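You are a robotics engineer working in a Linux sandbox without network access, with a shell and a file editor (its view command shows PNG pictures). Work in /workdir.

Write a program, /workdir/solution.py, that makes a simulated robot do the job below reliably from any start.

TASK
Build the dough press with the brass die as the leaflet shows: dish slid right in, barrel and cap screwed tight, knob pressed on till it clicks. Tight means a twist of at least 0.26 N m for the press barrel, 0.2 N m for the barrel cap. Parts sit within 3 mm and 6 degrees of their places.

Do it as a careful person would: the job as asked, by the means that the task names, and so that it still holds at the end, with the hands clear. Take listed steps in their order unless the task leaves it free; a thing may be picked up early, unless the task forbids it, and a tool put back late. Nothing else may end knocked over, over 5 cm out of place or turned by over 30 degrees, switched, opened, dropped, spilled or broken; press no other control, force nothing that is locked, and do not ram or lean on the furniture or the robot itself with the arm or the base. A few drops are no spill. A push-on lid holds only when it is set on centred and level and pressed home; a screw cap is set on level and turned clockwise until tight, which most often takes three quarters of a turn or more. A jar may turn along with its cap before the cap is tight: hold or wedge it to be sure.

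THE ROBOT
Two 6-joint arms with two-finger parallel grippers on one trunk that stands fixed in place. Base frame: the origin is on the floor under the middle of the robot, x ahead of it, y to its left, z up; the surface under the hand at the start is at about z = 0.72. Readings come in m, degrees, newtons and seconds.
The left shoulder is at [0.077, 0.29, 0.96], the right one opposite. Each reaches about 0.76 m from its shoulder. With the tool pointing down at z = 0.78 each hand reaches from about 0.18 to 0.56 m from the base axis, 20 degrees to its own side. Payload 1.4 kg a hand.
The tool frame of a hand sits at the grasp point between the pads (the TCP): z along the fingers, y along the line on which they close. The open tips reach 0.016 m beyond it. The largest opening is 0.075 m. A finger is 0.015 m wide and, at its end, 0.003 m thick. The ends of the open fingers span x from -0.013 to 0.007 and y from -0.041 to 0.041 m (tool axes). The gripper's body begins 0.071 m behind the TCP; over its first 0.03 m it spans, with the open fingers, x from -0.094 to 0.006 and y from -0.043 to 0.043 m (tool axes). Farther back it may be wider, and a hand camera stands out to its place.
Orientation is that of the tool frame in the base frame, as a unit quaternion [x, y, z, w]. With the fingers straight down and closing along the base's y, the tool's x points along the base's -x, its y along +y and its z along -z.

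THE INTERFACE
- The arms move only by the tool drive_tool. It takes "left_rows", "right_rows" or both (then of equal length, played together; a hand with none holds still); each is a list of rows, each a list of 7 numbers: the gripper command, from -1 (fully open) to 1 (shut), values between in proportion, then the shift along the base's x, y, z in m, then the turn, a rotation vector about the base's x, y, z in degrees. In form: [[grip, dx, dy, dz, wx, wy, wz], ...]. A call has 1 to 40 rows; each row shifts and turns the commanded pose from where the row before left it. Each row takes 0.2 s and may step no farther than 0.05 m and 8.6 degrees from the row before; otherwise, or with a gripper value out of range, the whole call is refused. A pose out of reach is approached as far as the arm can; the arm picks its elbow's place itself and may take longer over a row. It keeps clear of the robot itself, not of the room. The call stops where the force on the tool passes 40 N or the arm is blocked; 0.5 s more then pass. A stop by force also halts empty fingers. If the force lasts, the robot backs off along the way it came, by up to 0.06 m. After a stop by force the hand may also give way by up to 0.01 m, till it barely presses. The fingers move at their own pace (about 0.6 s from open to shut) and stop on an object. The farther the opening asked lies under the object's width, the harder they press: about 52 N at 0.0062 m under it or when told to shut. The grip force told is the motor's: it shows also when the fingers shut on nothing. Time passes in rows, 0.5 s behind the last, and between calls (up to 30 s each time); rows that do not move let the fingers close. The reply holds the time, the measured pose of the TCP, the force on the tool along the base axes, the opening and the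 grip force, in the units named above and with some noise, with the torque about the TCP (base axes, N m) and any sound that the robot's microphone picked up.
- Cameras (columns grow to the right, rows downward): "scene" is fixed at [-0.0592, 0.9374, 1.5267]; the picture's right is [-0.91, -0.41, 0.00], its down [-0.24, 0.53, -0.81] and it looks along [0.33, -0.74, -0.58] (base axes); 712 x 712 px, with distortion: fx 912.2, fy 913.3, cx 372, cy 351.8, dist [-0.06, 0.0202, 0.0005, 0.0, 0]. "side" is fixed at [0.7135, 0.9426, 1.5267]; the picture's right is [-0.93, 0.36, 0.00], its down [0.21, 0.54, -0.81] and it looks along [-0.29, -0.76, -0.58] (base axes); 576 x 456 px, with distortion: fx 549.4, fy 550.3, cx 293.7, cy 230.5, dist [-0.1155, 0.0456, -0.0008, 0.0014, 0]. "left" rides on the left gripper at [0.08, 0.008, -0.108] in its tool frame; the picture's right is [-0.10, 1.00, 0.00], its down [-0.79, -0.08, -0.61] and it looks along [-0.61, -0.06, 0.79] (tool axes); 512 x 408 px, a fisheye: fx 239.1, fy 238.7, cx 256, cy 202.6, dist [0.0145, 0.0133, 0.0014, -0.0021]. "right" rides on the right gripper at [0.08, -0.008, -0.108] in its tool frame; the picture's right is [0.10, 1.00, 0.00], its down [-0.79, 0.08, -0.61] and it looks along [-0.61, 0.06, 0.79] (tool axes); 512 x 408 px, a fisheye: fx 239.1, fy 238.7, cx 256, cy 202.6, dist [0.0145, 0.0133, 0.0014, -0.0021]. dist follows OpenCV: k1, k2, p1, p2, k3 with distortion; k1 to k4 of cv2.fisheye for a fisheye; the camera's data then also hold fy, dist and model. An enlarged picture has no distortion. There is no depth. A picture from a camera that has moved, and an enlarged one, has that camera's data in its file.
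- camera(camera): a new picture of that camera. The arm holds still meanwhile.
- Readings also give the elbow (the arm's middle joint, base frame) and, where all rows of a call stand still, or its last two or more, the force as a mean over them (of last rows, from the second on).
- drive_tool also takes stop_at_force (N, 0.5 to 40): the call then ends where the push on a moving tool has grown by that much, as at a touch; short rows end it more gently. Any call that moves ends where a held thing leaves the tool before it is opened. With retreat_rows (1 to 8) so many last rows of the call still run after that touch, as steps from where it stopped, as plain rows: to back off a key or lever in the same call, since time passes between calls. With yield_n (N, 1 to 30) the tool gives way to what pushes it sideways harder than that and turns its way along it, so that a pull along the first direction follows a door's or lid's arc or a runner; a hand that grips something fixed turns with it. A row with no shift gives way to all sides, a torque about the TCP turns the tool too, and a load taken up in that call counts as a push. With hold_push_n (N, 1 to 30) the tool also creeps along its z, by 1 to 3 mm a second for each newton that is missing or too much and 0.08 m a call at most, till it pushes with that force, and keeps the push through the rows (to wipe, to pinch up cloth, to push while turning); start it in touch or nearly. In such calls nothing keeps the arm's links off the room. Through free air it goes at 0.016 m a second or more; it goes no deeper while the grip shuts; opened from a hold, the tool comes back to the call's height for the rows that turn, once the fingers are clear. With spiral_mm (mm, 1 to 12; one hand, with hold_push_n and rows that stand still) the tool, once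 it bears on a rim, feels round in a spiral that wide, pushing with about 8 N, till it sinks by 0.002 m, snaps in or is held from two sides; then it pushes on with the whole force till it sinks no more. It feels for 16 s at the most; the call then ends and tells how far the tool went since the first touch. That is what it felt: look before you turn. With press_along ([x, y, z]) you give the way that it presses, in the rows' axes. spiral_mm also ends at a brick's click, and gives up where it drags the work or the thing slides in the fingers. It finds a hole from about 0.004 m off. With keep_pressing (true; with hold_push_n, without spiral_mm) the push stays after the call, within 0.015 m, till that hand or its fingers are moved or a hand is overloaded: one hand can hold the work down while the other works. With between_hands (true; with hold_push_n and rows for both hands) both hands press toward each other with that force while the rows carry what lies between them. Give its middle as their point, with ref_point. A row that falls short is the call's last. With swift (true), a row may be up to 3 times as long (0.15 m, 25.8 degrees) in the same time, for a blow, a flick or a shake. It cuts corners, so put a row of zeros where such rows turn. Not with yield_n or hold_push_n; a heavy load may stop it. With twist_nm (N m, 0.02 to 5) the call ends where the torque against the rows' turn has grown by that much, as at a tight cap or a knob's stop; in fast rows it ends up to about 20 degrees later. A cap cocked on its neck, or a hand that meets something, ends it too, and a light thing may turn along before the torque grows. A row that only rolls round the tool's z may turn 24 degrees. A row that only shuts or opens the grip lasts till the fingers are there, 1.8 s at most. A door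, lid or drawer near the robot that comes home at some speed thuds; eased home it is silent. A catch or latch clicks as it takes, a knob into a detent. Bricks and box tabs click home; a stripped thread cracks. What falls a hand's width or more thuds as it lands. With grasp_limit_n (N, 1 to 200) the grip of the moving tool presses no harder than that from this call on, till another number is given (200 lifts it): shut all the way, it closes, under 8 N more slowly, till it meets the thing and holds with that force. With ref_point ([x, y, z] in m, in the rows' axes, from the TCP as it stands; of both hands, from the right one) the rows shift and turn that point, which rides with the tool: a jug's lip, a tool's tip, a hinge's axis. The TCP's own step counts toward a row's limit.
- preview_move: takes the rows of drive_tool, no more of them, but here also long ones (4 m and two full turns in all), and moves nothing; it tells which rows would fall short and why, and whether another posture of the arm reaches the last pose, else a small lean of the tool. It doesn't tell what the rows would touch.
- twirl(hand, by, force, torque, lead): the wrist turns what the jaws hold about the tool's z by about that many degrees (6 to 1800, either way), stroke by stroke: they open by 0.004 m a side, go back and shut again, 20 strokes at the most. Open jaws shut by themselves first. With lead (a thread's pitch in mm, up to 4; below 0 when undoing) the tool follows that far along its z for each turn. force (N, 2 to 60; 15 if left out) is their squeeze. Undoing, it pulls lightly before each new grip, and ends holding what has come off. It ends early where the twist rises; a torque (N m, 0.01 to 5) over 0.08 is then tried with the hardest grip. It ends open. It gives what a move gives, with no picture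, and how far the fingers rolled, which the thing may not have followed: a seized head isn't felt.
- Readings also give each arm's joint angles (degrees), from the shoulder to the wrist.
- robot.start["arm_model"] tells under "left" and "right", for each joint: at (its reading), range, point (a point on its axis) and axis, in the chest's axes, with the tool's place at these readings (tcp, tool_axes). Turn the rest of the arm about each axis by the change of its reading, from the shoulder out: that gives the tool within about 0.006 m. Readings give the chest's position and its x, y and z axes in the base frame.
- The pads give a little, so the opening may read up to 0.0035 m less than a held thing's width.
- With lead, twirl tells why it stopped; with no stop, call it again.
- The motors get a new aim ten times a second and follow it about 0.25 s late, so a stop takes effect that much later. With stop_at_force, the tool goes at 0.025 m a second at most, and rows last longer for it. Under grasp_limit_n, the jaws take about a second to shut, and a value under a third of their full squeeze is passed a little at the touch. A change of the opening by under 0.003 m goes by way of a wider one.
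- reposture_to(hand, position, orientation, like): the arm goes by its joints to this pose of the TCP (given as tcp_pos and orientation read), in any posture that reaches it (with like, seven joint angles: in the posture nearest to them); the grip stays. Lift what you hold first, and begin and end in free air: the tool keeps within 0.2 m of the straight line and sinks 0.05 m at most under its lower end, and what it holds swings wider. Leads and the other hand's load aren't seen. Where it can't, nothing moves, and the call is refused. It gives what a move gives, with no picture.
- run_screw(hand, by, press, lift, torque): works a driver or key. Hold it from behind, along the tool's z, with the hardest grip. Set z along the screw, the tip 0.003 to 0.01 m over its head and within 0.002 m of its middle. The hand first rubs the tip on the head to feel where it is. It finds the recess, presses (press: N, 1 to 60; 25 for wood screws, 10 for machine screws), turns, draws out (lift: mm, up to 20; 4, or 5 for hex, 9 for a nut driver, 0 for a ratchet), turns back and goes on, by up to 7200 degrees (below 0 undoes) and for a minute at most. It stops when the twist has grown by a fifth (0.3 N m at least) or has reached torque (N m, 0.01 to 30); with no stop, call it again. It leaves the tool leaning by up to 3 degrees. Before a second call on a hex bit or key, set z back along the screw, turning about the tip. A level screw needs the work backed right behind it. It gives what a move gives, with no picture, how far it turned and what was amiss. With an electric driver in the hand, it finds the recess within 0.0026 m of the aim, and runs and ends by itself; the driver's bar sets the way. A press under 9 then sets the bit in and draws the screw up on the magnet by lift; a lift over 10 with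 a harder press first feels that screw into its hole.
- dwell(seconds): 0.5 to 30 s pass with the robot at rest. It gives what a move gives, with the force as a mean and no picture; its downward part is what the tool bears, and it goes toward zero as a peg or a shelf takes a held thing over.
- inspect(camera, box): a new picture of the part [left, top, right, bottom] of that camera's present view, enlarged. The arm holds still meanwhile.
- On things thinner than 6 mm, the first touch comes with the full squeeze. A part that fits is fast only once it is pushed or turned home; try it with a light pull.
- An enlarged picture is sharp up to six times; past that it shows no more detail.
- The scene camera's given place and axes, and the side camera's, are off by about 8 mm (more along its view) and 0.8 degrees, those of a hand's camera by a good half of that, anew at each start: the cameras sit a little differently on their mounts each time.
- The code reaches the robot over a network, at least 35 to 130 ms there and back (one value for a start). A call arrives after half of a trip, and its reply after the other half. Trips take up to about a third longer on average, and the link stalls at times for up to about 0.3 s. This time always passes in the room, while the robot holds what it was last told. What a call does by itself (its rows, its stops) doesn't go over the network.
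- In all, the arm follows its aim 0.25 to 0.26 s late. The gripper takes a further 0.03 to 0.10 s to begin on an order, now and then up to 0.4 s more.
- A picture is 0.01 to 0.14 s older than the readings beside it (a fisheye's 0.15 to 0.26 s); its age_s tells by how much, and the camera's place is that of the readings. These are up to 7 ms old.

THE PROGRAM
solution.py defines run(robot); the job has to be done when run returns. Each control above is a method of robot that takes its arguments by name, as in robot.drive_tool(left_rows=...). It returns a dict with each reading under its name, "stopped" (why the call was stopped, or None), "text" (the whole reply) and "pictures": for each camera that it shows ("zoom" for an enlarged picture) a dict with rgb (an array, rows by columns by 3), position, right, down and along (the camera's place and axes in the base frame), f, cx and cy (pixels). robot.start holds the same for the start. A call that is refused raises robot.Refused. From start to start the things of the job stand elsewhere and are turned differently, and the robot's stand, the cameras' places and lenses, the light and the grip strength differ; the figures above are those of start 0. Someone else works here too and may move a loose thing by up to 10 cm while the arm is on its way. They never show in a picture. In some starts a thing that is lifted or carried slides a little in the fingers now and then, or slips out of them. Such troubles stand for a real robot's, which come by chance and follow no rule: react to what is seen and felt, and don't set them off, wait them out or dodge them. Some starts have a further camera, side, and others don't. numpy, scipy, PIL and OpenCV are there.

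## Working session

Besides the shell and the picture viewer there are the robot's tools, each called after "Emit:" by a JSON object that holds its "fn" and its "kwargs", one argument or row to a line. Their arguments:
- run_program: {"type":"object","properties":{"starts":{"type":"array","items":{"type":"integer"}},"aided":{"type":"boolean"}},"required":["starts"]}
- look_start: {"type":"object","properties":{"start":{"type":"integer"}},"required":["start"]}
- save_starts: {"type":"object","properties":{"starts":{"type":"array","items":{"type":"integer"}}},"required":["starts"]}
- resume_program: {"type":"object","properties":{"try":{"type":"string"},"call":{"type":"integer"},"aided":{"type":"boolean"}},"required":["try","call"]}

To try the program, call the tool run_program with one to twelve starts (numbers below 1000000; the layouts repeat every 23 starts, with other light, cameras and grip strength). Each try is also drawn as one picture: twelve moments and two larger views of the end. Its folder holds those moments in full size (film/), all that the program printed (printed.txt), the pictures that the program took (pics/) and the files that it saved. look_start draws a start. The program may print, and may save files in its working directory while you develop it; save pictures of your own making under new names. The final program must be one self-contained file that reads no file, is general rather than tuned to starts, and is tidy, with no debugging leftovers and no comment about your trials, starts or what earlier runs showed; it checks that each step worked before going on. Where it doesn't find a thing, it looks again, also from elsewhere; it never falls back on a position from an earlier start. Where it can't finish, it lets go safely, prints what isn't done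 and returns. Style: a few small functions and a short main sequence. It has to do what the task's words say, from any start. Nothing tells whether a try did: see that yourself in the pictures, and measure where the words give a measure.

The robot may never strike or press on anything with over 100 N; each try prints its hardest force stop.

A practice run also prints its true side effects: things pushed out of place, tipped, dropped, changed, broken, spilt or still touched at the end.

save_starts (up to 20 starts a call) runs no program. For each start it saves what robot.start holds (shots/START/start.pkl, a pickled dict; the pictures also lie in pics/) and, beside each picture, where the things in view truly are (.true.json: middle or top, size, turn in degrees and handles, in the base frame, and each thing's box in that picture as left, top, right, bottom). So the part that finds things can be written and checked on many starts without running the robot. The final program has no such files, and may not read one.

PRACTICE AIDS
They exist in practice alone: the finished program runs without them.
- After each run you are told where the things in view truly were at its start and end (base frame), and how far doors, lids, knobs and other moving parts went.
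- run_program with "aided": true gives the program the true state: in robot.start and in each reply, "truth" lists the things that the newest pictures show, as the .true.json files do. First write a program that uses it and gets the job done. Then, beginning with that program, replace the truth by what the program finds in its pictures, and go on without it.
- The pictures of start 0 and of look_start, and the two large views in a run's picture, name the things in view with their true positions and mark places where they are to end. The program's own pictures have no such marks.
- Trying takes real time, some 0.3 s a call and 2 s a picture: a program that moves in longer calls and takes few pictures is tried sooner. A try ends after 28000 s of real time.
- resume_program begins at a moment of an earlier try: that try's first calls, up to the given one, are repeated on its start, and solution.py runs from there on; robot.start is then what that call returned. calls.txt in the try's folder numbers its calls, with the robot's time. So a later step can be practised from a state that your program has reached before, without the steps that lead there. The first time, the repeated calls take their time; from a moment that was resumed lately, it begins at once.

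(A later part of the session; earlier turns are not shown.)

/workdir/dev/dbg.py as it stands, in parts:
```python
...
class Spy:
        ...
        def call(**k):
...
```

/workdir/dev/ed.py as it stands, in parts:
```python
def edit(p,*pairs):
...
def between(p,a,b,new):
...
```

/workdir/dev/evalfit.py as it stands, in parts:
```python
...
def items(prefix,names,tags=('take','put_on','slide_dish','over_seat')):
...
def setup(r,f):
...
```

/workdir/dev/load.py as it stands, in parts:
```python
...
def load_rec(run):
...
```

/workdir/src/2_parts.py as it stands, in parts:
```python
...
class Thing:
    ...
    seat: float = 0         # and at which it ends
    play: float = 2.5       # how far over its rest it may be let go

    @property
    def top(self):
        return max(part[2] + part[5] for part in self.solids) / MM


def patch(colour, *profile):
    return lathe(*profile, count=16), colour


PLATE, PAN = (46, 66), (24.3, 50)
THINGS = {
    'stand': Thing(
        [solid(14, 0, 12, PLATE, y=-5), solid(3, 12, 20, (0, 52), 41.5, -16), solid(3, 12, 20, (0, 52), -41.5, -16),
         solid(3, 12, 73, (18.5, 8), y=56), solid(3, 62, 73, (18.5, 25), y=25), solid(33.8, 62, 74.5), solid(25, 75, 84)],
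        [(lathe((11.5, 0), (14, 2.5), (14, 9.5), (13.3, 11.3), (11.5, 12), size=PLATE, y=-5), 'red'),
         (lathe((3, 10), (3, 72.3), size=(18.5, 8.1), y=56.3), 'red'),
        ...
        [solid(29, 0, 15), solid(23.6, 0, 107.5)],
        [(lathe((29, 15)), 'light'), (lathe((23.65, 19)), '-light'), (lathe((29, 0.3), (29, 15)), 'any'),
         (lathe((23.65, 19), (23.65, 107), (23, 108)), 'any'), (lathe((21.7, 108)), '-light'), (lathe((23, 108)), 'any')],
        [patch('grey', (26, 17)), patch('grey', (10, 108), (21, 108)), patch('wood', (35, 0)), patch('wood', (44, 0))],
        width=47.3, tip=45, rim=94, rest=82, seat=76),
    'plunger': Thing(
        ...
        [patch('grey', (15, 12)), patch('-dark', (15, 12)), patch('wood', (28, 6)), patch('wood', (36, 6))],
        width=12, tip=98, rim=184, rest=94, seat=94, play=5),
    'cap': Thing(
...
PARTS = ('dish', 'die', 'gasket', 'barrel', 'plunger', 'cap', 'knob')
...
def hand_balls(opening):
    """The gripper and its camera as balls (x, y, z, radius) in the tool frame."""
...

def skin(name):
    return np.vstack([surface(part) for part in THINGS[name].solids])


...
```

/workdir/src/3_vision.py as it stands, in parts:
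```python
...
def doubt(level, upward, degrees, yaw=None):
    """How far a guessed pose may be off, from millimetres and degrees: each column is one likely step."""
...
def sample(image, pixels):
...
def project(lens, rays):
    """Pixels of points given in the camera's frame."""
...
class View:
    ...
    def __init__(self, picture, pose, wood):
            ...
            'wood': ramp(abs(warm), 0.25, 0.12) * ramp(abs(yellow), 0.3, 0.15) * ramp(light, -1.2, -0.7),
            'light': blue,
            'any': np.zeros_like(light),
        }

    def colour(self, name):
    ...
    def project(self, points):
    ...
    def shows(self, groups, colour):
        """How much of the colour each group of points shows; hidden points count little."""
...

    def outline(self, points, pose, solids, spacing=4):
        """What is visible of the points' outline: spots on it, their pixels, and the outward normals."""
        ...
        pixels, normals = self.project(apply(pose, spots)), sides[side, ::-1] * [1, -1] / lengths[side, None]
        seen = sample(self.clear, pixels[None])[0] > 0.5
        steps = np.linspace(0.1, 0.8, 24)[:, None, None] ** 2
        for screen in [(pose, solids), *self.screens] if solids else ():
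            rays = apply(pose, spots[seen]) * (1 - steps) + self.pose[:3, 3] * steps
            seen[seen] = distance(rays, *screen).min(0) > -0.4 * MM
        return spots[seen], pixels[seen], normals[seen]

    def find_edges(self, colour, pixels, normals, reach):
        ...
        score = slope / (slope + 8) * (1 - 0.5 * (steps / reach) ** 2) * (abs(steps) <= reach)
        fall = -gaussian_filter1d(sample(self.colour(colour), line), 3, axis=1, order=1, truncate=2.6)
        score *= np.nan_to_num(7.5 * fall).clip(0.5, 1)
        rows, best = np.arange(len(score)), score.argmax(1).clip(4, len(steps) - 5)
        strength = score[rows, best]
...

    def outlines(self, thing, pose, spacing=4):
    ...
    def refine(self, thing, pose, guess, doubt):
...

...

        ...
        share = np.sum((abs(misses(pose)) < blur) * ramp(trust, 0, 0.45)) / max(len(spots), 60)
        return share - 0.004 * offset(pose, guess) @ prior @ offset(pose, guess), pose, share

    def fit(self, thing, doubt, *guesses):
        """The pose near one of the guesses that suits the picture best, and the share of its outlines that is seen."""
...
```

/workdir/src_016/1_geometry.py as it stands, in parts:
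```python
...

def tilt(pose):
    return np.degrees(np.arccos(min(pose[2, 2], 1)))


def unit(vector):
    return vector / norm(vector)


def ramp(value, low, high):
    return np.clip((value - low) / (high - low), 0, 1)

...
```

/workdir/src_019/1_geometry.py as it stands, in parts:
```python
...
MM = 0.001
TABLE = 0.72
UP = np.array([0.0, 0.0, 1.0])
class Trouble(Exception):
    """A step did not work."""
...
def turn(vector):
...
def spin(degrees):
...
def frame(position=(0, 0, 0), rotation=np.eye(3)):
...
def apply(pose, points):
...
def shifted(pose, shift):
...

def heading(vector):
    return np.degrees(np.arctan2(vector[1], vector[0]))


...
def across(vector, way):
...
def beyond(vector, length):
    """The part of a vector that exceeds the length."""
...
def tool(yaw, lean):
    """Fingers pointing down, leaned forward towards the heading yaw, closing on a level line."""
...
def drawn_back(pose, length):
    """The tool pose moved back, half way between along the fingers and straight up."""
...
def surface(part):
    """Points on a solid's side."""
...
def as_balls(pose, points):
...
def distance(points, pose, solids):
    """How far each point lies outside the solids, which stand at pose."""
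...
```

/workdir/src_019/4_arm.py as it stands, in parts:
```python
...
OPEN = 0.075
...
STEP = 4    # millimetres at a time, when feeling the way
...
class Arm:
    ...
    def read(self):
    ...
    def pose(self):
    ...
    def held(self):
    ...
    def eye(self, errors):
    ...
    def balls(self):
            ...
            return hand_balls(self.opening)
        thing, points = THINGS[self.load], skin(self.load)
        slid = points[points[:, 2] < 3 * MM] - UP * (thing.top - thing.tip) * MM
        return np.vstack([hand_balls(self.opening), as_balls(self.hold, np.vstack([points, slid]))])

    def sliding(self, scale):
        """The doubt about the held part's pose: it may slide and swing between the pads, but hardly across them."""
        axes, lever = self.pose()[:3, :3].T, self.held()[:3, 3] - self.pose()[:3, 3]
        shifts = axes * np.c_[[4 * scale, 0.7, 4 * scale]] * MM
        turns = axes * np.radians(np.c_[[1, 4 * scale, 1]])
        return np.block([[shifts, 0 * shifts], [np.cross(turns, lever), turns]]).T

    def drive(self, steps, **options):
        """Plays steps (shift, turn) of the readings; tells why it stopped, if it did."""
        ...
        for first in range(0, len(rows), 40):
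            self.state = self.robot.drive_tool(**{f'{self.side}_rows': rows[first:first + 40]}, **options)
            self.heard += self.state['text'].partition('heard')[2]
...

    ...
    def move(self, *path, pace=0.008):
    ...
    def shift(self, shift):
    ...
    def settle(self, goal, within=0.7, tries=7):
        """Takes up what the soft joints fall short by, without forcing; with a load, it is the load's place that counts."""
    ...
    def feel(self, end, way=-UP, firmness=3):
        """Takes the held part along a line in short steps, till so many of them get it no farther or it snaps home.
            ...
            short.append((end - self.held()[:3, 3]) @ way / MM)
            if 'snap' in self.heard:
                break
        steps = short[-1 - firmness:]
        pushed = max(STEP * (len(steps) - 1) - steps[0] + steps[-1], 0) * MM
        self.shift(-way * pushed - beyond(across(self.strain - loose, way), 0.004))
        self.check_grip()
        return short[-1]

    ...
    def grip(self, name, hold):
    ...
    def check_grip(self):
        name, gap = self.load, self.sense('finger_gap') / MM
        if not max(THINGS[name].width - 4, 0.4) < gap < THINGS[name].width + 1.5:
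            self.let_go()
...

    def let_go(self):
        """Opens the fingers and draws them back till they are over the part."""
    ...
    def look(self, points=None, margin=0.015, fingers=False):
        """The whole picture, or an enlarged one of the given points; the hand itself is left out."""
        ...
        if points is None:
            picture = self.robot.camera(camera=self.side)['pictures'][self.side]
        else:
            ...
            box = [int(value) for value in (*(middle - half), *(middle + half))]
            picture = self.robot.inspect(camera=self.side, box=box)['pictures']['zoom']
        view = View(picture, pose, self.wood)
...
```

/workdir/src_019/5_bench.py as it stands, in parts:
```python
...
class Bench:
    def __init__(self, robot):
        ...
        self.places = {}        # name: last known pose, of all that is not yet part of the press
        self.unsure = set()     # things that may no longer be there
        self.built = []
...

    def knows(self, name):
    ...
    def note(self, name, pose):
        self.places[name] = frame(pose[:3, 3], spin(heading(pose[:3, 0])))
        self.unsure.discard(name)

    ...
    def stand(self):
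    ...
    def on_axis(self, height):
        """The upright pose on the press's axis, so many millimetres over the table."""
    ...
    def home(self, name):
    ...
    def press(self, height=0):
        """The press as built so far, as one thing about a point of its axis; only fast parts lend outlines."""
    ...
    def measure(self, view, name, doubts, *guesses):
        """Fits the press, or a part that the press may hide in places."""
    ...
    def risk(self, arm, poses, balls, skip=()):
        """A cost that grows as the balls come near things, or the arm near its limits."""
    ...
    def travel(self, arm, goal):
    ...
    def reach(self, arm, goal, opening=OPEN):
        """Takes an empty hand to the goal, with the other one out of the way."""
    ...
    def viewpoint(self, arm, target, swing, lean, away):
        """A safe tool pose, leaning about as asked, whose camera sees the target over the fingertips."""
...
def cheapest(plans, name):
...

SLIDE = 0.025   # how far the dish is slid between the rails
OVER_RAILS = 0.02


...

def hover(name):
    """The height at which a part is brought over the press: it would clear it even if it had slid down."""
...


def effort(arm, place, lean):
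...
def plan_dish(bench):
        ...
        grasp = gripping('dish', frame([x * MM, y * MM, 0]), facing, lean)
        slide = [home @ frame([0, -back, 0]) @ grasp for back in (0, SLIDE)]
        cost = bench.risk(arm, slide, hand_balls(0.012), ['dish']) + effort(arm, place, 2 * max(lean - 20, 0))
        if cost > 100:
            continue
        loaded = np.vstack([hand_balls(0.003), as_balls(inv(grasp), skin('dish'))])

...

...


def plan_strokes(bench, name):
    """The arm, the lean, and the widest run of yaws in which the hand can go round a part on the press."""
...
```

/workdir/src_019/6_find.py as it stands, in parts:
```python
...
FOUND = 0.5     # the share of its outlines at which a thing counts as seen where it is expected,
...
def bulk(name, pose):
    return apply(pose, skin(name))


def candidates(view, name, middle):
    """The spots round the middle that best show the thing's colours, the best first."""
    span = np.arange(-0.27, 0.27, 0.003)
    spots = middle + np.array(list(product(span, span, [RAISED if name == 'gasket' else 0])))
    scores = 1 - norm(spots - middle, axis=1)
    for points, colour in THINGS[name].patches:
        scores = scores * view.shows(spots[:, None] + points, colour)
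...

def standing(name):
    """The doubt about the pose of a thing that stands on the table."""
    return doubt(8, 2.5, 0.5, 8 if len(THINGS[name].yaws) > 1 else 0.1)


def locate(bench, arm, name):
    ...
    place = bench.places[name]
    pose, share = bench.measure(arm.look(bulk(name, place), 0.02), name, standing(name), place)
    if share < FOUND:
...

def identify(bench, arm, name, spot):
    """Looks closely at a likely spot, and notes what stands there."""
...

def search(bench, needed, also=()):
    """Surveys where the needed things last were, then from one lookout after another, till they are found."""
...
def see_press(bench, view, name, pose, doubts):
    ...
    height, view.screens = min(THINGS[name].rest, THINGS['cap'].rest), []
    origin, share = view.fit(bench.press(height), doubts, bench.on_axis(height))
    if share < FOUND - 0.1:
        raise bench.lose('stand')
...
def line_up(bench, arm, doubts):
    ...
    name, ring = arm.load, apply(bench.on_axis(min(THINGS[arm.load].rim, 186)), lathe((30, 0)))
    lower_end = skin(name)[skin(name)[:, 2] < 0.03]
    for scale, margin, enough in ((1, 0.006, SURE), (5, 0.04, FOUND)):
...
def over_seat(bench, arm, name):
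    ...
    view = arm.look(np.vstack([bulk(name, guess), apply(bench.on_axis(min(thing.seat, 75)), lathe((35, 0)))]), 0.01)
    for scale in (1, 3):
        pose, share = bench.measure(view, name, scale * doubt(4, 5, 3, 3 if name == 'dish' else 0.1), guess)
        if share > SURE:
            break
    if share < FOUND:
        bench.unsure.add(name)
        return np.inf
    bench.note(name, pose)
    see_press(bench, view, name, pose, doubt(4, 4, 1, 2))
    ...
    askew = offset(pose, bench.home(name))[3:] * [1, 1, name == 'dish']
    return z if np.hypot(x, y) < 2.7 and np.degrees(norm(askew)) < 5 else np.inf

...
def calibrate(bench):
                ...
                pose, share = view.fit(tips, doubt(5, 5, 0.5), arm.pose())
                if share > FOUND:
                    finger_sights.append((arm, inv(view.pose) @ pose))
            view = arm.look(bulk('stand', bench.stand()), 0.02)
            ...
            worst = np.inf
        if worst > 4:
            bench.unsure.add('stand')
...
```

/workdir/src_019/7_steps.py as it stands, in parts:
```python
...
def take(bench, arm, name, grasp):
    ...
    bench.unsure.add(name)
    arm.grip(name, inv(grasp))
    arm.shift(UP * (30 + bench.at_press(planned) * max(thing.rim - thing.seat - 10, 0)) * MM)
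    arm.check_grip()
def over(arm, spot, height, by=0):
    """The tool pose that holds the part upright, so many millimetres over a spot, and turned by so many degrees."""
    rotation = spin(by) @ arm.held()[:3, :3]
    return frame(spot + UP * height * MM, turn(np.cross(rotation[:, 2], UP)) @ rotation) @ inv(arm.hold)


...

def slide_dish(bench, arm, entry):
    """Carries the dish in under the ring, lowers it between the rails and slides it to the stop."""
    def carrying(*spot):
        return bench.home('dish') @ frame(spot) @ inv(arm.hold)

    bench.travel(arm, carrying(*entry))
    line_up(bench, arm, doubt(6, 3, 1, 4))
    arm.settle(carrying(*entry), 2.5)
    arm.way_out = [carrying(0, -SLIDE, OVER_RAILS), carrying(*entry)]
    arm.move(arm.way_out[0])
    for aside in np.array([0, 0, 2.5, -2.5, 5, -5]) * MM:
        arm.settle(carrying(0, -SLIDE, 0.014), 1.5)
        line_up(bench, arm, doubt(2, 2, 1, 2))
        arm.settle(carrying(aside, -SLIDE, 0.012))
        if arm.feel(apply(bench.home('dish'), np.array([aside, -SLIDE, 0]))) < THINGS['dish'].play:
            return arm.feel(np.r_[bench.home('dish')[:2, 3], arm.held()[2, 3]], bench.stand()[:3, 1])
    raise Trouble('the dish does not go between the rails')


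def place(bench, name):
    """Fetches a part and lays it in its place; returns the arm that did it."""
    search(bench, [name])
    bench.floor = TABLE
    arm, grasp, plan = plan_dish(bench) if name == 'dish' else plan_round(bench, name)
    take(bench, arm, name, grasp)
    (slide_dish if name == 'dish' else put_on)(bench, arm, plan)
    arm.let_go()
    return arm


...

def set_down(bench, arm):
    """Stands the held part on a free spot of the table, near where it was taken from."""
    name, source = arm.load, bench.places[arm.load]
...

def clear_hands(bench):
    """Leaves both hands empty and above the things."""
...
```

```bash
cd /workdir && python3 - <<'E'
exec(open('/workdir/dev/ed.py').read())
edit('src/3_vision.py',
("""        fall = -gaussian_filter1d(sample(self.colour(colour), line), 3, axis=1, order=1, truncate=2.6)
        score *= np.nan_to_num(7.5 * fall).clip(0.5, 1)
""","""        tint = sample(self.colour(colour), line)
        fall = -gaussian_filter1d(tint, 3, axis=1, order=1, truncate=2.6)
        score *= np.nan_to_num(7.5 * fall).clip(0.5, 1) * (np.roll(tint, 8, axis=1) > 0.1)
"""),
("""            'light': blue,
            'any': np.zeros_like(light),
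""","""            'light': 9 + blue,
            'shade': 9 - blue,
            'any': np.ones_like(light),
"""))
s=open('src/2_parts.py').read().replace("'-light'","'shade'"); open('src/2_parts.py','w').write(s)
E
(python3 dev/vtest.py 019 cap,knob,dish,tips 2 > /tmp/o1.txt &  python3 dev/vtest.py 019 stand,press,die,gasket,barrel,plunger 3 > /tmp/o2.txt; wait); cat /tmp/o1.txt /tmp/o2.txt | cut -c1-90
```

```text
cap over True 19 new 0.85 old 0.85 11:80:0=32/32 11:76:0=34/32 11:74:1=81/81 11:78:1=82/81
cap put_ True 12 new 0.74 old 0.79 11:72:0=51/63 3:64:0=61/66 22:64:0=69/80 2:63:0=71/82
cap surv True 6 new 0.97 old 0.97 22:23:0=96/95 19:23:0=96/96 3:23:0=97/97 2:22:0=97/97
cap take True 11 new 0.66 old 0.73 11:77:0=20/19 11:81:0=21/21 14:59:0=58/73 3:62:0=64/76
dish all False 56 new 0.36 old 0.36 11:18:1=59/55 19:43:0=57/65 19:54:0=56/52 19:36:0=55/6
dish over True 15 new 0.73 old 0.75 6:47:0=52/56 6:55:0=59/76 6:59:1=66/65 6:56:1=66/72
dish slid True 21 new 0.77 old 0.78 1:52:0=56/82 17:47:0=61/69 1:54:0=64/78 14:33:0=68/91
dish surv True 14 new 0.85 old 0.73 12:17:0=72/83 3:33:0=73/74 19:30:0=77/84 17:33:1=79/65
dish take True 24 new 0.74 old 0.70 1:74:0=41/56 6:58:0=51/64 1:70:0=52/58 1:64:0=52/53
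knob all False 44 new 0.17 old 0.28 6:105:1=58/71 6:171:0=40/41 6:120:1=34/48 6:151:1=30/2
knob over True 3 new 0.86 old 0.82 14:77:0=82/71 3:72:0=87/86 2:71:0=91/88
knob put_ True 21 new 0.63 old 0.68 6:104:0=35/83 22:82:0=50/61 22:86:0=53/68 22:90:0=56/7
knob surv True 5 new 0.78 old 0.87 20:25:1=72/82 1:40:1=74/82 6:33:1=76/87 4:26:1=77/88
knob take True 9 new 0.77 old 0.77 12:66:0=58/75 6:100:0=59/55 20:74:0=75/80 3:68:0=81/93
tips cali True 27 new 0.66 old 0.67 4:5:0=55/66 19:2:0=61/69 17:4:0=62/63 1:27:0=64/64
barrel all False 41 new 0.22 old 0.22 4:54:1=47/47 4:194:1=33/33 4:89:1=32/32 4:159:1=31/3
barrel over True 9 new 0.90 old 0.90 14:50:0=82/82 11:58:0=87/87 6:86:0=87/87 3:53:0=89/89
barrel put_ True 5 new 0.94 old 0.94 22:51:0=91/91 11:55:0=92/92 20:56:0=94/94 17:61:0=95/
barrel surv True 2 new 0.83 old 0.83 14:21:0=82/82 1:37:0=84/84
barrel take True 9 new 0.86 old 0.86 14:46:0=82/82 4:52:0=82/82 3:49:0=85/85 12:47:0=86/86
die over True 2 new 0.81 old 0.84 20:48:0=81/84 17:53:0=81/85
die put_ True 8 new 0.87 old 0.95 11:44:0=71/88 4:45:0=79/97 3:42:0=85/95 14:39:0=89/90
die surv True 5 new 0.77 old 0.78 3:19:0=74/78 11:19:0=77/77 12:28:0=77/77 6:28:0=77/77
die take True 8 new 0.91 old 0.92 4:43:0=77/85 3:40:0=92/92 17:49:0=92/92 20:44:0=93/93
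gasket all False 3 new 0.11 old 0.17 12:19:0=18/31 20:21:0=12/15 17:20:0=3/5
gasket over True 2 new 0.76 old 0.82 11:51:0=71/73 22:47:0=80/92
gasket put_ True 8 new 0.91 old 0.90 6:72:0=89/87 3:46:0=89/87 2:45:0=89/89 14:43:0=89/89
gasket surv True 4 new 0.72 old 0.72 20:31:0=70/70 22:20:0=72/72 19:20:0=72/72 17:30:0=73/
gasket take True 4 new 0.93 old 0.93 22:43:0=89/89 17:55:0=92/92 20:50:0=95/95 11:47:0=96/
plunger all False 2 new 0.23 old 0.27 4:22:0=24/26 4:29:0=22/29
plunger over True 4 new 0.86 old 0.86 3:60:0=80/80 12:58:0=85/85 2:59:0=88/88 14:57:0=92/9
plunger put_ True 5 new 0.92 old 0.92 6:90:0=91/91 17:68:0=91/90 20:63:0=92/92 11:62:0=93/
plunger surv True 4 new 0.90 old 0.90 3:22:0=85/85 6:31:0=89/89 2:21:0=92/92 11:22:0=93/93
plunger take True 7 new 0.90 old 0.90 14:53:0=87/87 3:56:0=89/88 12:54:0=90/90 2:55:0=90/9
press over True 41 new 0.78 old 0.83 14:51:1=62/82 3:54:1=65/71 19:54:2=66/69 6:91:1=66/76
press put_ True 41 new 0.75 old 0.85 14:55:1=32/46 3:58:1=56/86 14:61:1=58/91 17:69:1=58/8
press slid True 16 new 0.72 old 0.74 1:50:1=57/62 1:53:1=59/62 1:58:1=62/62 1:61:1=65/69
press surv True 10 new 0.70 old 0.71 4:2:0=55/65 6:1:1=59/64 11:1:0=64/52 6:10:0=66/69
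stand cali True 45 new 0.77 old 0.79 3:8:0=61/64 1:31:0=65/65 17:10:0=66/69 1:15:0=68/68
```

```bash
cd /workdir && python3 - <<'E'
exec(open('/workdir/dev/ed.py').read())
edit('src/3_vision.py',
("""        tint = sample(self.colour(colour), line)
        fall = -gaussian_filter1d(tint, 3, axis=1, order=1, truncate=2.6)
        score *= np.nan_to_num(7.5 * fall).clip(0.5, 1) * (np.roll(tint, 8, axis=1) > 0.1)
""","""        fall = -gaussian_filter1d(sample(self.colour(colour), line), 3, axis=1, order=1, truncate=2.6)
        score *= np.nan_to_num(7.5 * fall).clip(0.5, 1)
"""),
("""            'light': 9 + blue,
            'shade': 9 - blue,
            'any': np.ones_like(light),
""","""            'light': blue,
            'any': np.zeros_like(light),
"""),
("""        seen = sample(self.clear, pixels[None])[0] > 0.5
        steps = np.linspace(0.1, 0.8, 24)[:, None, None] ** 2
        for screen in [(pose, solids), *self.screens] if solids else ():
            rays = apply(pose, spots[seen]) * (1 - steps) + self.pose[:3, 3] * steps
            seen[seen] = distance(rays, *screen).min(0) > -0.4 * MM
        return""","""        seen = self.sees(apply(pose, spots), [(pose, solids), *self.screens] if solids else ())
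        return"""),
("""    def outline(self, points""","""    def sees(self, points, screens):
        \"\"\"Which of the points are in the picture and not hidden.\"\"\"
        seen = sample(self.clear, self.project(points)[None])[0] > 0.5
        steps = np.linspace(0.1, 0.8, 24)[:, None, None] ** 2
        for screen in screens:
            seen[seen] = distance(points[seen] * (1 - steps) + self.pose[:3, 3] * steps, *screen).min(0) > -0.4 * MM
        return seen

    def outline(self, points"""))
s=open('src/2_parts.py').read().replace("'shade'","'-light'"); open('src/2_parts.py','w').write(s)
E
cat > /tmp/t.py <<'E'
exec(open('/workdir/dev/evalfit.py').read().split("if __name__")[0])
from collections import defaultdict
S=defaultdict(list)
for d in sorted(glob.glob(f'/workdir/runs/019*')):
    for i,r in enumerate(load_rec(os.path.basename(d))):
        for j,f in enumerate(r['fits']):
            name=f['name']
            if name not in PARTS or f['out'][1]<.45: continue
            v,th=setup(r,f); p=f['out'][0]; t=r['truth'].get(name)
            true=bool(t) and norm(np.array(t['centre'][:2])-p[:2,3])<.03 and abs(t['foot_top_z'][0]-p[2,3])<.02
            P=apply(p,np.vstack([surface(s)*[.7,.7,1] for s in th.solids]) if name!='gasket' else th.patches[0][0]); P=P[v.sees(P,v.screens)]
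            col=th.patches[0][1]
            S[name,true].append((v.shows(P,col) if len(P) else 1,v.shows(P,'red') if len(P) else 0,d.split('start')[1]+f':{i}'))
for (n,true),rows in sorted(S.items()):
    rows.sort(reverse=not true); r2=sorted(rows,key=lambda x:x[1],reverse=true)
    print(n,true,len(rows),' '.join(f'{k}={s*100:.0f}' for s,_,k in rows[:5]),'| red',' '.join(f'{k}={s*100:.0f}' for _,s,k in r2[:5]))
E
python3 /tmp/t.py
```

```text
barrel False 1 4:54=43 | red 4:54=43
barrel True 80 22:21=40 1:37=41 6:30=41 3:21=42 6:75=42 | red 1:37=2 3:21=1 14:21=1 19:21=0 6:83=0
cap True 85 3:63=65 14:64=67 11:68=67 3:64=69 17:76=70 | red 12:63=100 12:64=100 20:72=100 6:96=99 20:24=99
die True 62 11:43=59 4:45=64 4:44=64 11:45=65 11:44=66 | red 11:43=0 12:41=0 4:43=0 22:42=0 11:45=0
dish False 30 19:38=100 19:37=100 19:36=100 19:53=73 11:18=49 | red 19:38=0 19:37=0 19:36=0 11:18=0 11:18=0
dish True 148 6:47=13 6:50=17 17:48=41 6:49=53 6:55=62 | red 6:47=79 6:50=77 17:48=42 6:49=35 6:47=26
gasket True 62 20:31=60 20:53=64 14:20=66 17:58=67 2:47=69 | red 20:31=0 20:53=0 14:20=0 17:58=0 2:47=0
knob False 7 6:120=34 6:187=25 11:25=22 6:105=21 6:170=0 | red 6:105=0 11:25=0 6:187=55 6:120=59 6:170=94
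knob True 77 6:102=57 6:104=59 6:103=59 3:24=66 6:101=70 | red 22:79=1 22:87=1 22:91=1 22:77=1 22:75=1
plunger True 58 20:23=61 22:22=63 2:21=69 17:67=70 6:31=70 | red 20:23=0 22:22=0 2:21=0 17:67=0 6:31=0
```

```bash
cd /workdir && python3 dev/bad.py v/a.png 3 420 019 6:47 6:50 6:49 19:36 19:53 14:55
```

```text
(no output)
```

View /workdir/v/a.png

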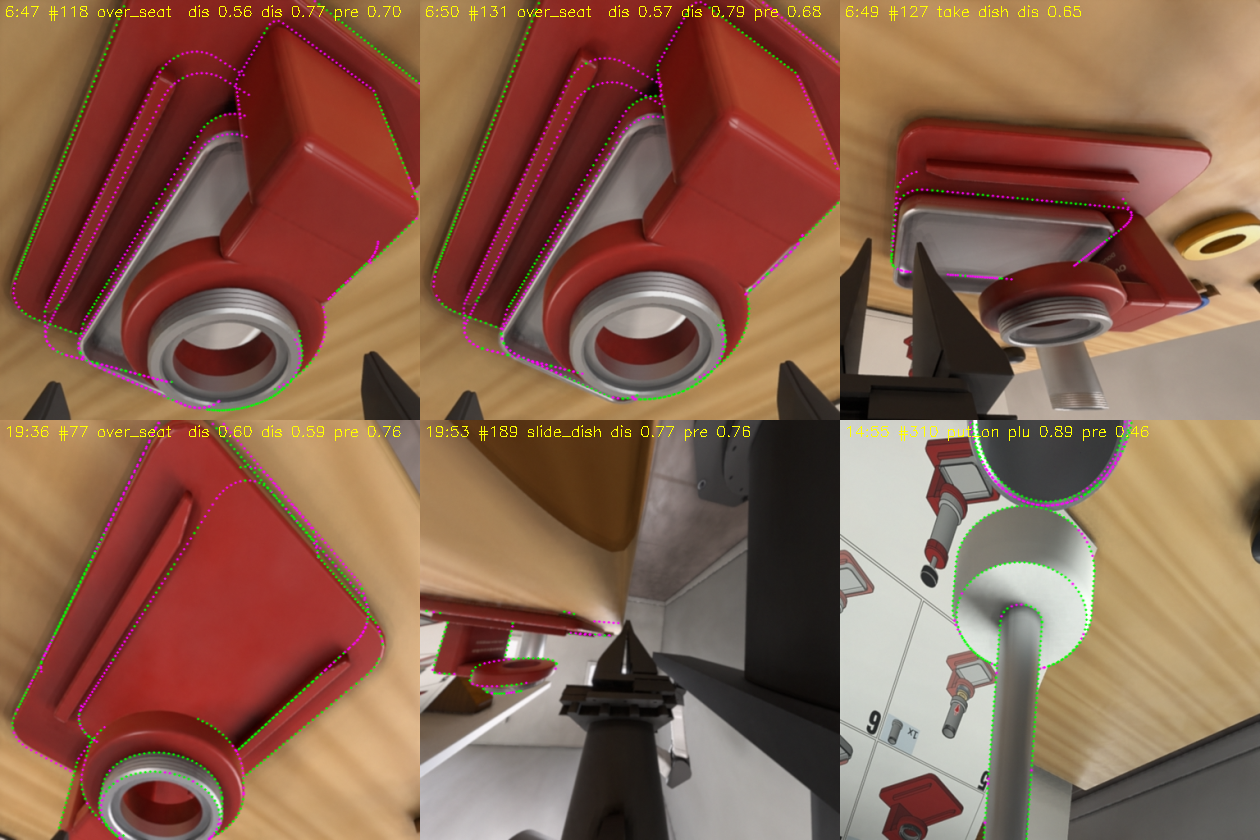

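```bash
cd /workdir && python3 - <<'E'
exec(open('/workdir/dev/ed.py').read())
# geometry
edit('src/1_geometry.py',
("def heading(vector):","""def tilt(pose):
    return np.degrees(np.arccos(np.clip(pose[2, 2], -1, 1)))


def righted(rotation):
    \"\"\"The nearest rotation whose z points up.\"\"\"
    return Rotation.align_vectors([UP], [rotation[:, 2]])[0].as_matrix() @ rotation


def heading(vector):"""))
# parts
edit('src/2_parts.py',
("""    play: float = 2.5       # how far over its rest it may be let go
""","""    play: float = 2.5       # how far over its rest it may be let go
    lying: tuple = ()       # if it can topple: its tilt then, and the point of its axis that shows most
"""),
("""    @property
    def top(self):""","""    @property
    def colour(self):
        return self.patches[0][1]

    @property
    def skin(self):
        return np.vstack([surface(part) for part in self.solids])

    @property
    def top(self):"""),
("width=47.3, tip=45, rim=94, rest=82, seat=76)","width=47.3, tip=45, rim=94, rest=82, seat=76, lying=(93, 50))"),
("rest=94, seat=94, play=5)","rest=94, seat=94, play=5, lying=(97, 10))"),
("""def skin(name):
    return np.vstack([surface(part) for part in THINGS[name].solids])
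""","""def toppled(name):
    \"\"\"The poses in which a part may lie on its side over the origin.\"\"\"
    if not THINGS[name].lying:
        return []
    angle, middle = THINGS[name].lying
    pose = frame(rotation=turn([0, np.radians(angle), 0])) @ frame(-UP * middle * MM)
    pose[2, 3] -= apply(pose, THINGS[name].skin)[:, 2].min()
    return [frame(rotation=spin(yaw)) @ pose for yaw in range(0, 360, 15)]
"""))
# vision
edit('src/3_vision.py',
("""        return share - 0.004""","""        share *= not thing.patches or self.has_colour(thing, pose)
        return share - 0.004"""),
("""    def outline(self, points""","""    def has_colour(self, thing, pose):
        points = apply(pose, thing.skin * [0.93, 0.93, 1])
        points = points[self.sees(points, self.screens)]
        return len(points) > 0 and self.shows(points, thing.colour) > 0.25

    def outline(self, points"""))
# arm
edit('src/4_arm.py',
("""        thing, points = THINGS[self.load], skin(self.load)
""","""        thing, points = THINGS[self.load], THINGS[self.load].skin
"""),
("""it may slide and swing between the pads, but hardly across them.\"\"\"
        axes, lever = self.pose()[:3, :3].T, self.held()[:3, 3] - self.pose()[:3, 3]
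        shifts = axes * np.c_[[4 * scale, 0.7, 4 * scale]] * MM
""","""it may slide down and swing between the pads, but little else.\"\"\"
        axes, lever = self.pose()[:3, :3].T, self.held()[:3, 3] - self.pose()[:3, 3]
        shifts = np.array([1.5 * np.cross(axes[1], UP), 0.7 * axes[1], 4 * scale * UP]) * MM
"""),
("""    def drive(self, steps""","""    def call(self, control, **arguments):
        try:
            return getattr(self.robot, control)(**arguments)
        except self.robot.Refused as refusal:
            raise Trouble(f'{control} was refused ({refusal})') from refusal

    def drive(self, steps"""),
("self.robot.drive_tool(**{","self.call('drive_tool', **{"),
("self.robot.camera(camera","self.call('camera', camera"),
("self.robot.inspect(camera","self.call('inspect', camera"),
("""            if 'snap' in self.heard:
                break
        steps = short[-1 - firmness:]
        pushed = max(STEP * (len(steps) - 1) - steps[0] + steps[-1], 0) * MM
        self.shift(-way * pushed - beyond(across(self.strain - loose, way), 0.004))
""","""            if 'snap' in self.heard or (self.strain - loose) @ way > (firmness + 2.5) * STEP * MM:
                break
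        self.shift(-beyond(self.strain - loose, 0.004))
"""),
("max(THINGS[name].width - 4, 0.4)","max(THINGS[name].width - 4, 1.2)"))
# bench
edit('src/5_bench.py',
("""        self.unsure = set()     # things""","""        self.origins = {}       # name: the spot where it was first seen
        self.unsure = set()     # things"""),
("""        self.places[name] = frame(pose[:3, 3], spin(heading(pose[:3, 0])))
""","""        self.places[name] = pose if tilt(pose) > 7 else frame(pose[:3, 3], spin(heading(pose[:3, 0])))
        self.origins.setdefault(name, np.r_[pose[:2, 3], TABLE])
"""),
("""SLIDE = 0.025   # how far the dish is slid between the rails
OVER_RAILS = 0.02
""","""SLIDE = 0.018       # how far the dish is slid between the rails
OVER_RAILS = 0.02
ROLL = 8            # degrees by which its gripped side leads on the way down
"""),
("def hover(name):","""def rolled(grasp):
    \"\"\"The dish's rotation with the side down that is nearer to the hand.\"\"\"
    return turn([0, np.radians(ROLL) * np.sign(grasp[0, 3]), 0])


def hover(name):"""),
("""        slide = [home @ frame([0, -back, 0]) @ grasp for back in (0, SLIDE)]
""","""        slide = [home @ grasp, home @ frame([0, -SLIDE, 0.005], rolled(grasp)) @ grasp]
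"""),
("skin('dish')","THINGS['dish'].skin"),
("def plan_strokes(","""def plan_toppled(bench, name):
    \"\"\"The arm, and its pose in the frame of a lying part, from which a change of lean stands the part up.\"\"\"
    place, plans = bench.places[name], []
    balls = hand_balls(min((THINGS[name].width + 22) * MM, OPEN))
    for arm, side, lean, height in product(bench.arms, (0, 1), range(-40, 61, 5), (45, 60, 75)):
        rotation = tool(heading(place[:3, 2]) + 180 * side, lean)
        pose = frame(apply(place, UP * height * MM) - rotation @ [-0.002, 0, 0.006], rotation)
        later = lean + tilt(place) * (1 - 2 * side)
        cost = bench.risk(arm, [drawn_back(pose, back) for back in (0, 0.025, 0.05)], balls, [name])
        plans.append((cost + ((later - 10) / 40) ** 6 + effort(arm, place, lean) + height / 30, arm, inv(place) @ pose))
    return cheapest(plans, name)


def plan_strokes("""))
# find
edit('src/6_find.py',
("    return apply(pose, skin(name))","    return apply(pose, THINGS[name].skin)"),
('''def candidates(view, name, middle):
    """The spots round the middle that best show the thing's colours, the best first."""
    span = np.arange(-0.27, 0.27, 0.003)
''','''def candidates(view, name, middle, stray):
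    """The spots round the middle that best show the thing's colours, the best first."""
    thing, span = THINGS[name], np.arange(-0.27, 0.27, 0.003)
'''),
("in THINGS[name].patches:","in [thing.patches[0], patch('-' + thing.colour, (75, 10))] if stray else thing.patches:"),
('''def standing(name):
    """The doubt about the pose of a thing that stands on the table."""
    return doubt(8, 2.5, 0.5, 8 if len(THINGS[name].yaws) > 1 else 0.1)
''','''def resting(name, pose):
    """The doubt about the pose of a loose thing."""
    return doubt(8, 4, 5) if tilt(pose) else doubt(8, 2.5, 0.5, 8 if len(THINGS[name].yaws) > 1 else 0.1)
'''),
("name, standing(name), place)","name, resting(name, place), place)"))
between('src/6_find.py','def identify(','def search(','''def identify(bench, arm, name, spot, stray):
    """Looks closely at a likely spot, and notes what stands there; a stray part may also lean or lie."""
    guesses = [frame(spot, spin(yaw)) for yaw in THINGS[name].yaws] + [shifted(pose, spot) for pose in toppled(name)] * stray
    view = arm.look(np.vstack([bulk(name, guess) for guess in guesses]), 0.02)
    doubts = doubt(15, 10, 10) if stray else resting(name, frame()) if arm.calibrated else doubt(25, 25, 3.5, 10)
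    if name in ('knob', 'noodle die'):
        name = 'noodle die' if perforated(view, bench.measure(view, 'noodle die', doubts, *guesses)[0]) else 'knob'
    pose, share = bench.measure(view, name, doubts, *guesses)
    if len(guesses) > 1:
        pose, share = bench.measure(view, name, doubts, pose)
    if share > SURE and not bench.knows(name):
        bench.note(name, pose if stray else shifted(pose, UP * (spot[2] - pose[2, 3])))
        if name == 'gasket' and not stray:
            bench.note('rest', rest_under(view, bench.places[name]))


def survey(bench, middle, names):
    """Looks at the table round the middle, and closely at whatever seems to be one of the named things."""
    arm = bench.arms[int(middle[1] < 0)]
    bench.reach(arm, bench.viewpoint(arm, frame(middle), 0, 20, 0.4), 0.004)
    whole = arm.look()
    for name in names:
        stray = name in bench.places and name != 'stand'
        others = [other for other in bench.places if bench.knows(other) and other != 'rest'
                  and not (stray and other == 'stand' and name != 'cap')]
        free = (spot for spot in candidates(whole, name, middle, stray)
                if all(distance(spot + 0.005 * UP, bench.places[other], THINGS[other].solids) > 0.01 for other in others))
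        for spot in islice(free, 4 if stray else 2):
            if not bench.knows(name):
                identify(bench, arm, name, spot, stray)


''')
edit('src/6_find.py',
("""    origin, share = view.fit(bench.press(height), doubts, bench.on_axis(height))
""","""    if sum(len(spots) for _, spots, _, _ in view.outlines(bench.press(), bench.stand())) < 50:
        return
    origin, share = view.fit(bench.press(height), doubts, bench.on_axis(height))
"""),
("    lower_end = skin(name)[skin(name)[:, 2] < 0.03]","    lower_end = THINGS[name].skin[THINGS[name].skin[:, 2] < 0.03]"),
("""    for scale in (1, 3):
        pose, share = bench.measure(view, name, scale * doubt(4, 5, 3, 3 if name == 'dish' else 0.1), guess)
        if share > SURE:
            break
    if share < FOUND:
        bench.unsure.add(name)
        return np.inf
""","""    for scale, enough in ((1, SURE), (3, SURE), (0.5, FOUND)):
        pose, share = bench.measure(view, name, scale * doubt(4, 5, 3, 3 if name == 'dish' else 0.1), guess)
        if share > enough:
            break
    else:
        bench.unsure.add(name)
        return np.inf
"""),
("np.degrees(norm(askew)) < 5 else","np.degrees(norm(askew)) < 4.5 else"),
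("""            if share > FOUND:
                stand_sights""","""            if share > SURE:
                stand_sights"""),
("if worst > 4:","if worst > 4.5:"))
# steps
edit('src/7_steps.py',
("""    arm.grip(name, inv(grasp))
""","""    miss = (inv(arm.pose()) @ bench.places[name] - inv(grasp))[:3, 3]
    arm.grip(name, shifted(inv(grasp), miss * [1, 0, 1]))
"""),
("""    rotation = spin(by) @ arm.held()[:3, :3]
    return frame(spot + UP * height * MM, turn(np.cross(rotation[:, 2], UP)) @ rotation) @ inv(arm.hold)
""","""    return frame(spot + UP * height * MM, spin(by) @ righted(arm.held()[:3, :3])) @ inv(arm.hold)


def set_down(bench, arm):
    \"\"\"Stands the held part on the table, on a free spot where a thing has stood before.\"\"\"
    name = arm.load
    balls = np.vstack([hand_balls(arm.opening + 0.014), as_balls(arm.hold, THINGS[name].skin)]) + [0, 0, 0, 0.005]
    spot, by = cheapest([(bench.risk(arm, [over(arm, spot, height, by) for height in (8, 50)], balls, [name])
                          + 5 * norm(spot - arm.held()[:3, 3]) + (by / 90) ** 2, spot, by)
                         for spot in bench.origins.values() for by in range(-180, 180, 20)], 'table')
    bench.travel(arm, over(arm, spot, hover(name) - THINGS[name].rim, by))
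    arm.feel(spot)
    bench.note(name, frame(np.r_[arm.held()[:2, 3], TABLE], righted(arm.held()[:3, :3])))
    arm.let_go()
"""),
("""    bench.floor = TABLE
    arm, grasp, plan =""","""    bench.floor = TABLE
    if tilt(bench.places[name]) > 45:
        arm, grasp = plan_toppled(bench, name)
        take(bench, arm, name, grasp)
        set_down(bench, arm)
    arm, grasp, plan ="""))
between('src/7_steps.py','def slide_dish(','def place(','''def slide_dish(bench, arm, entry):
    """Carries the dish in under the ring, lowers it one side first, feels for the rail, and slides it to the stop."""
    def carrying(x, y, z, rotation=np.eye(3)):
        return bench.home('dish') @ frame((x, y, z), rotation) @ inv(arm.hold)

    def feel_to(axis, value, way, firmness):
        end = apply(inv(bench.home('dish')), arm.held()[:3, 3])
        end[axis] = value
        return arm.feel(apply(bench.home('dish'), end), way * bench.stand()[:3, axis], firmness)

    bench.travel(arm, carrying(*entry))
    line_up(bench, arm, doubt(6, 3, 1, 4))
    arm.settle(carrying(*entry), 2.5)
    arm.way_out = [carrying(0, -SLIDE, OVER_RAILS), carrying(*entry)]
    arm.move(arm.way_out[0])
    arm.settle(carrying(0, -SLIDE, 0.016), 2)
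    line_up(bench, arm, doubt(2, 2, 1, 2))
    low = np.sign(inv(arm.hold)[0, 3])
    arm.settle(carrying(-low * 0.007, -SLIDE, 0.016, rolled(inv(arm.hold))), 1.5)
    feel_to(2, 0, -1, 3)
    short = feel_to(0, low * 0.001, low, 2)
    if abs(short) > 7:
        raise Trouble('the dish does not go between the rails')
    arm.settle(carrying(-low * short * MM, -SLIDE, 0.003), 1.5, 4)
    feel_to(2, 0, -1, 2)
    feel_to(1, 0, 1, 3)


''')
between('src/7_steps.py','def set_down(bench, arm):\n    """Stands the held part on a free spot of the table','def clear_hands(','')
E
sed -i "s/skin('knob')/THINGS['knob'].skin/" /tmp/k.py; grep -n "skin(" src/*.py dev/dbg.py dev/plans.py; cat dev/plans.py; grep -n "standing\|FOUND" src/*.py | head -20
```

```text
src/2_parts.py:23:    def skin(self):
exec(open('/workdir/dev/load.py').read())
import time
C=[]
_c=cheapest
def cheapest(plans,name):
    C.append(min([p[0] for p in plans]+[999])); p=min(plans,key=lambda p:p[0]); return list(p[1:])
def setpose(a,T):
    r=a.reading(T); a.state=dict(a.state); a.state[a.side+'_tcp_pos']=r[:3,3]; a.state[a.side+'_orientation']=Rotation.from_matrix(r[:3,:3]).as_quat()
for k in (map(int,sys.argv[1:]) if sys.argv[1:] else range(23)):
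    b=Bench(fake(k)); b.places=layout(k); lf=b.places.pop('leaflet',None); b.floor=TABLE; s=f'{k:2d}'; t=time.time()
    for n in ORDER:
        a,g,plan=plan_dish(b) if n=='dish' else plan_round(b,n); th=THINGS[n]
        s+=f' |{n[:3]} {a.side[0]} c{C[-1]:.0f} l{np.degrees(np.arccos(-g[2,2])):.0f}'
        if n=='dish': s+=f' {g[0,3]*1e3:.0f},{g[1,3]*1e3:.0f} e{np.sign(plan[0]):.0f}'
        a.opening=min((th.width+22)*MM,OPEN); b.way(a,drawn_back(b.places[n]@g,max(th.top-th.tip+20,50)*MM)); w1=C[-1]
        setpose(a,shifted(b.places[n]@g,UP*.022)); a.load=n; a.hold=inv(g); a.opening=th.width*MM
        goal=b.home(n)@frame(plan)@g if n=='dish' else over(a,b.axis(),hover(n),plan)
        b.way(a,goal); w2=C[-1]; a.load=None
        if max(w1,w2)>6: s+=f' W{w1:.0f},{w2:.0f}'
        setpose(a,drawn_back(b.home(n)@g if n=='dish' else shifted(goal,-UP*(hover(n)-th.seat)*MM),max(th.top-th.tip+30,50)*MM))
        if th.rest>th.seat:
            a2,l,f,la=plan_strokes(b,n); s+=f' S{a2.side[0]}{l},{f-la:.0f}'
        del b.places[n]; b.built.append(n)
    print(s,f'{time.time()-t:.0f}s',flush=True)
src/5_bench.py:153:    """The tool pose that grips a part standing at the place."""
src/6_find.py:3:FOUND = 0.5     # the share of its outlines at which a thing counts as seen where it is expected,
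src/6_find.py:38:    if share < FOUND:
src/6_find.py:112:    if share < FOUND - 0.1:
src/6_find.py:122:    for scale, margin, enough in ((1, 0.006, SURE), (5, 0.04, FOUND)):
src/6_find.py:136:    for scale, enough in ((1, SURE), (3, SURE), (0.5, FOUND)):
src/6_find.py:186:                if share > FOUND:
```

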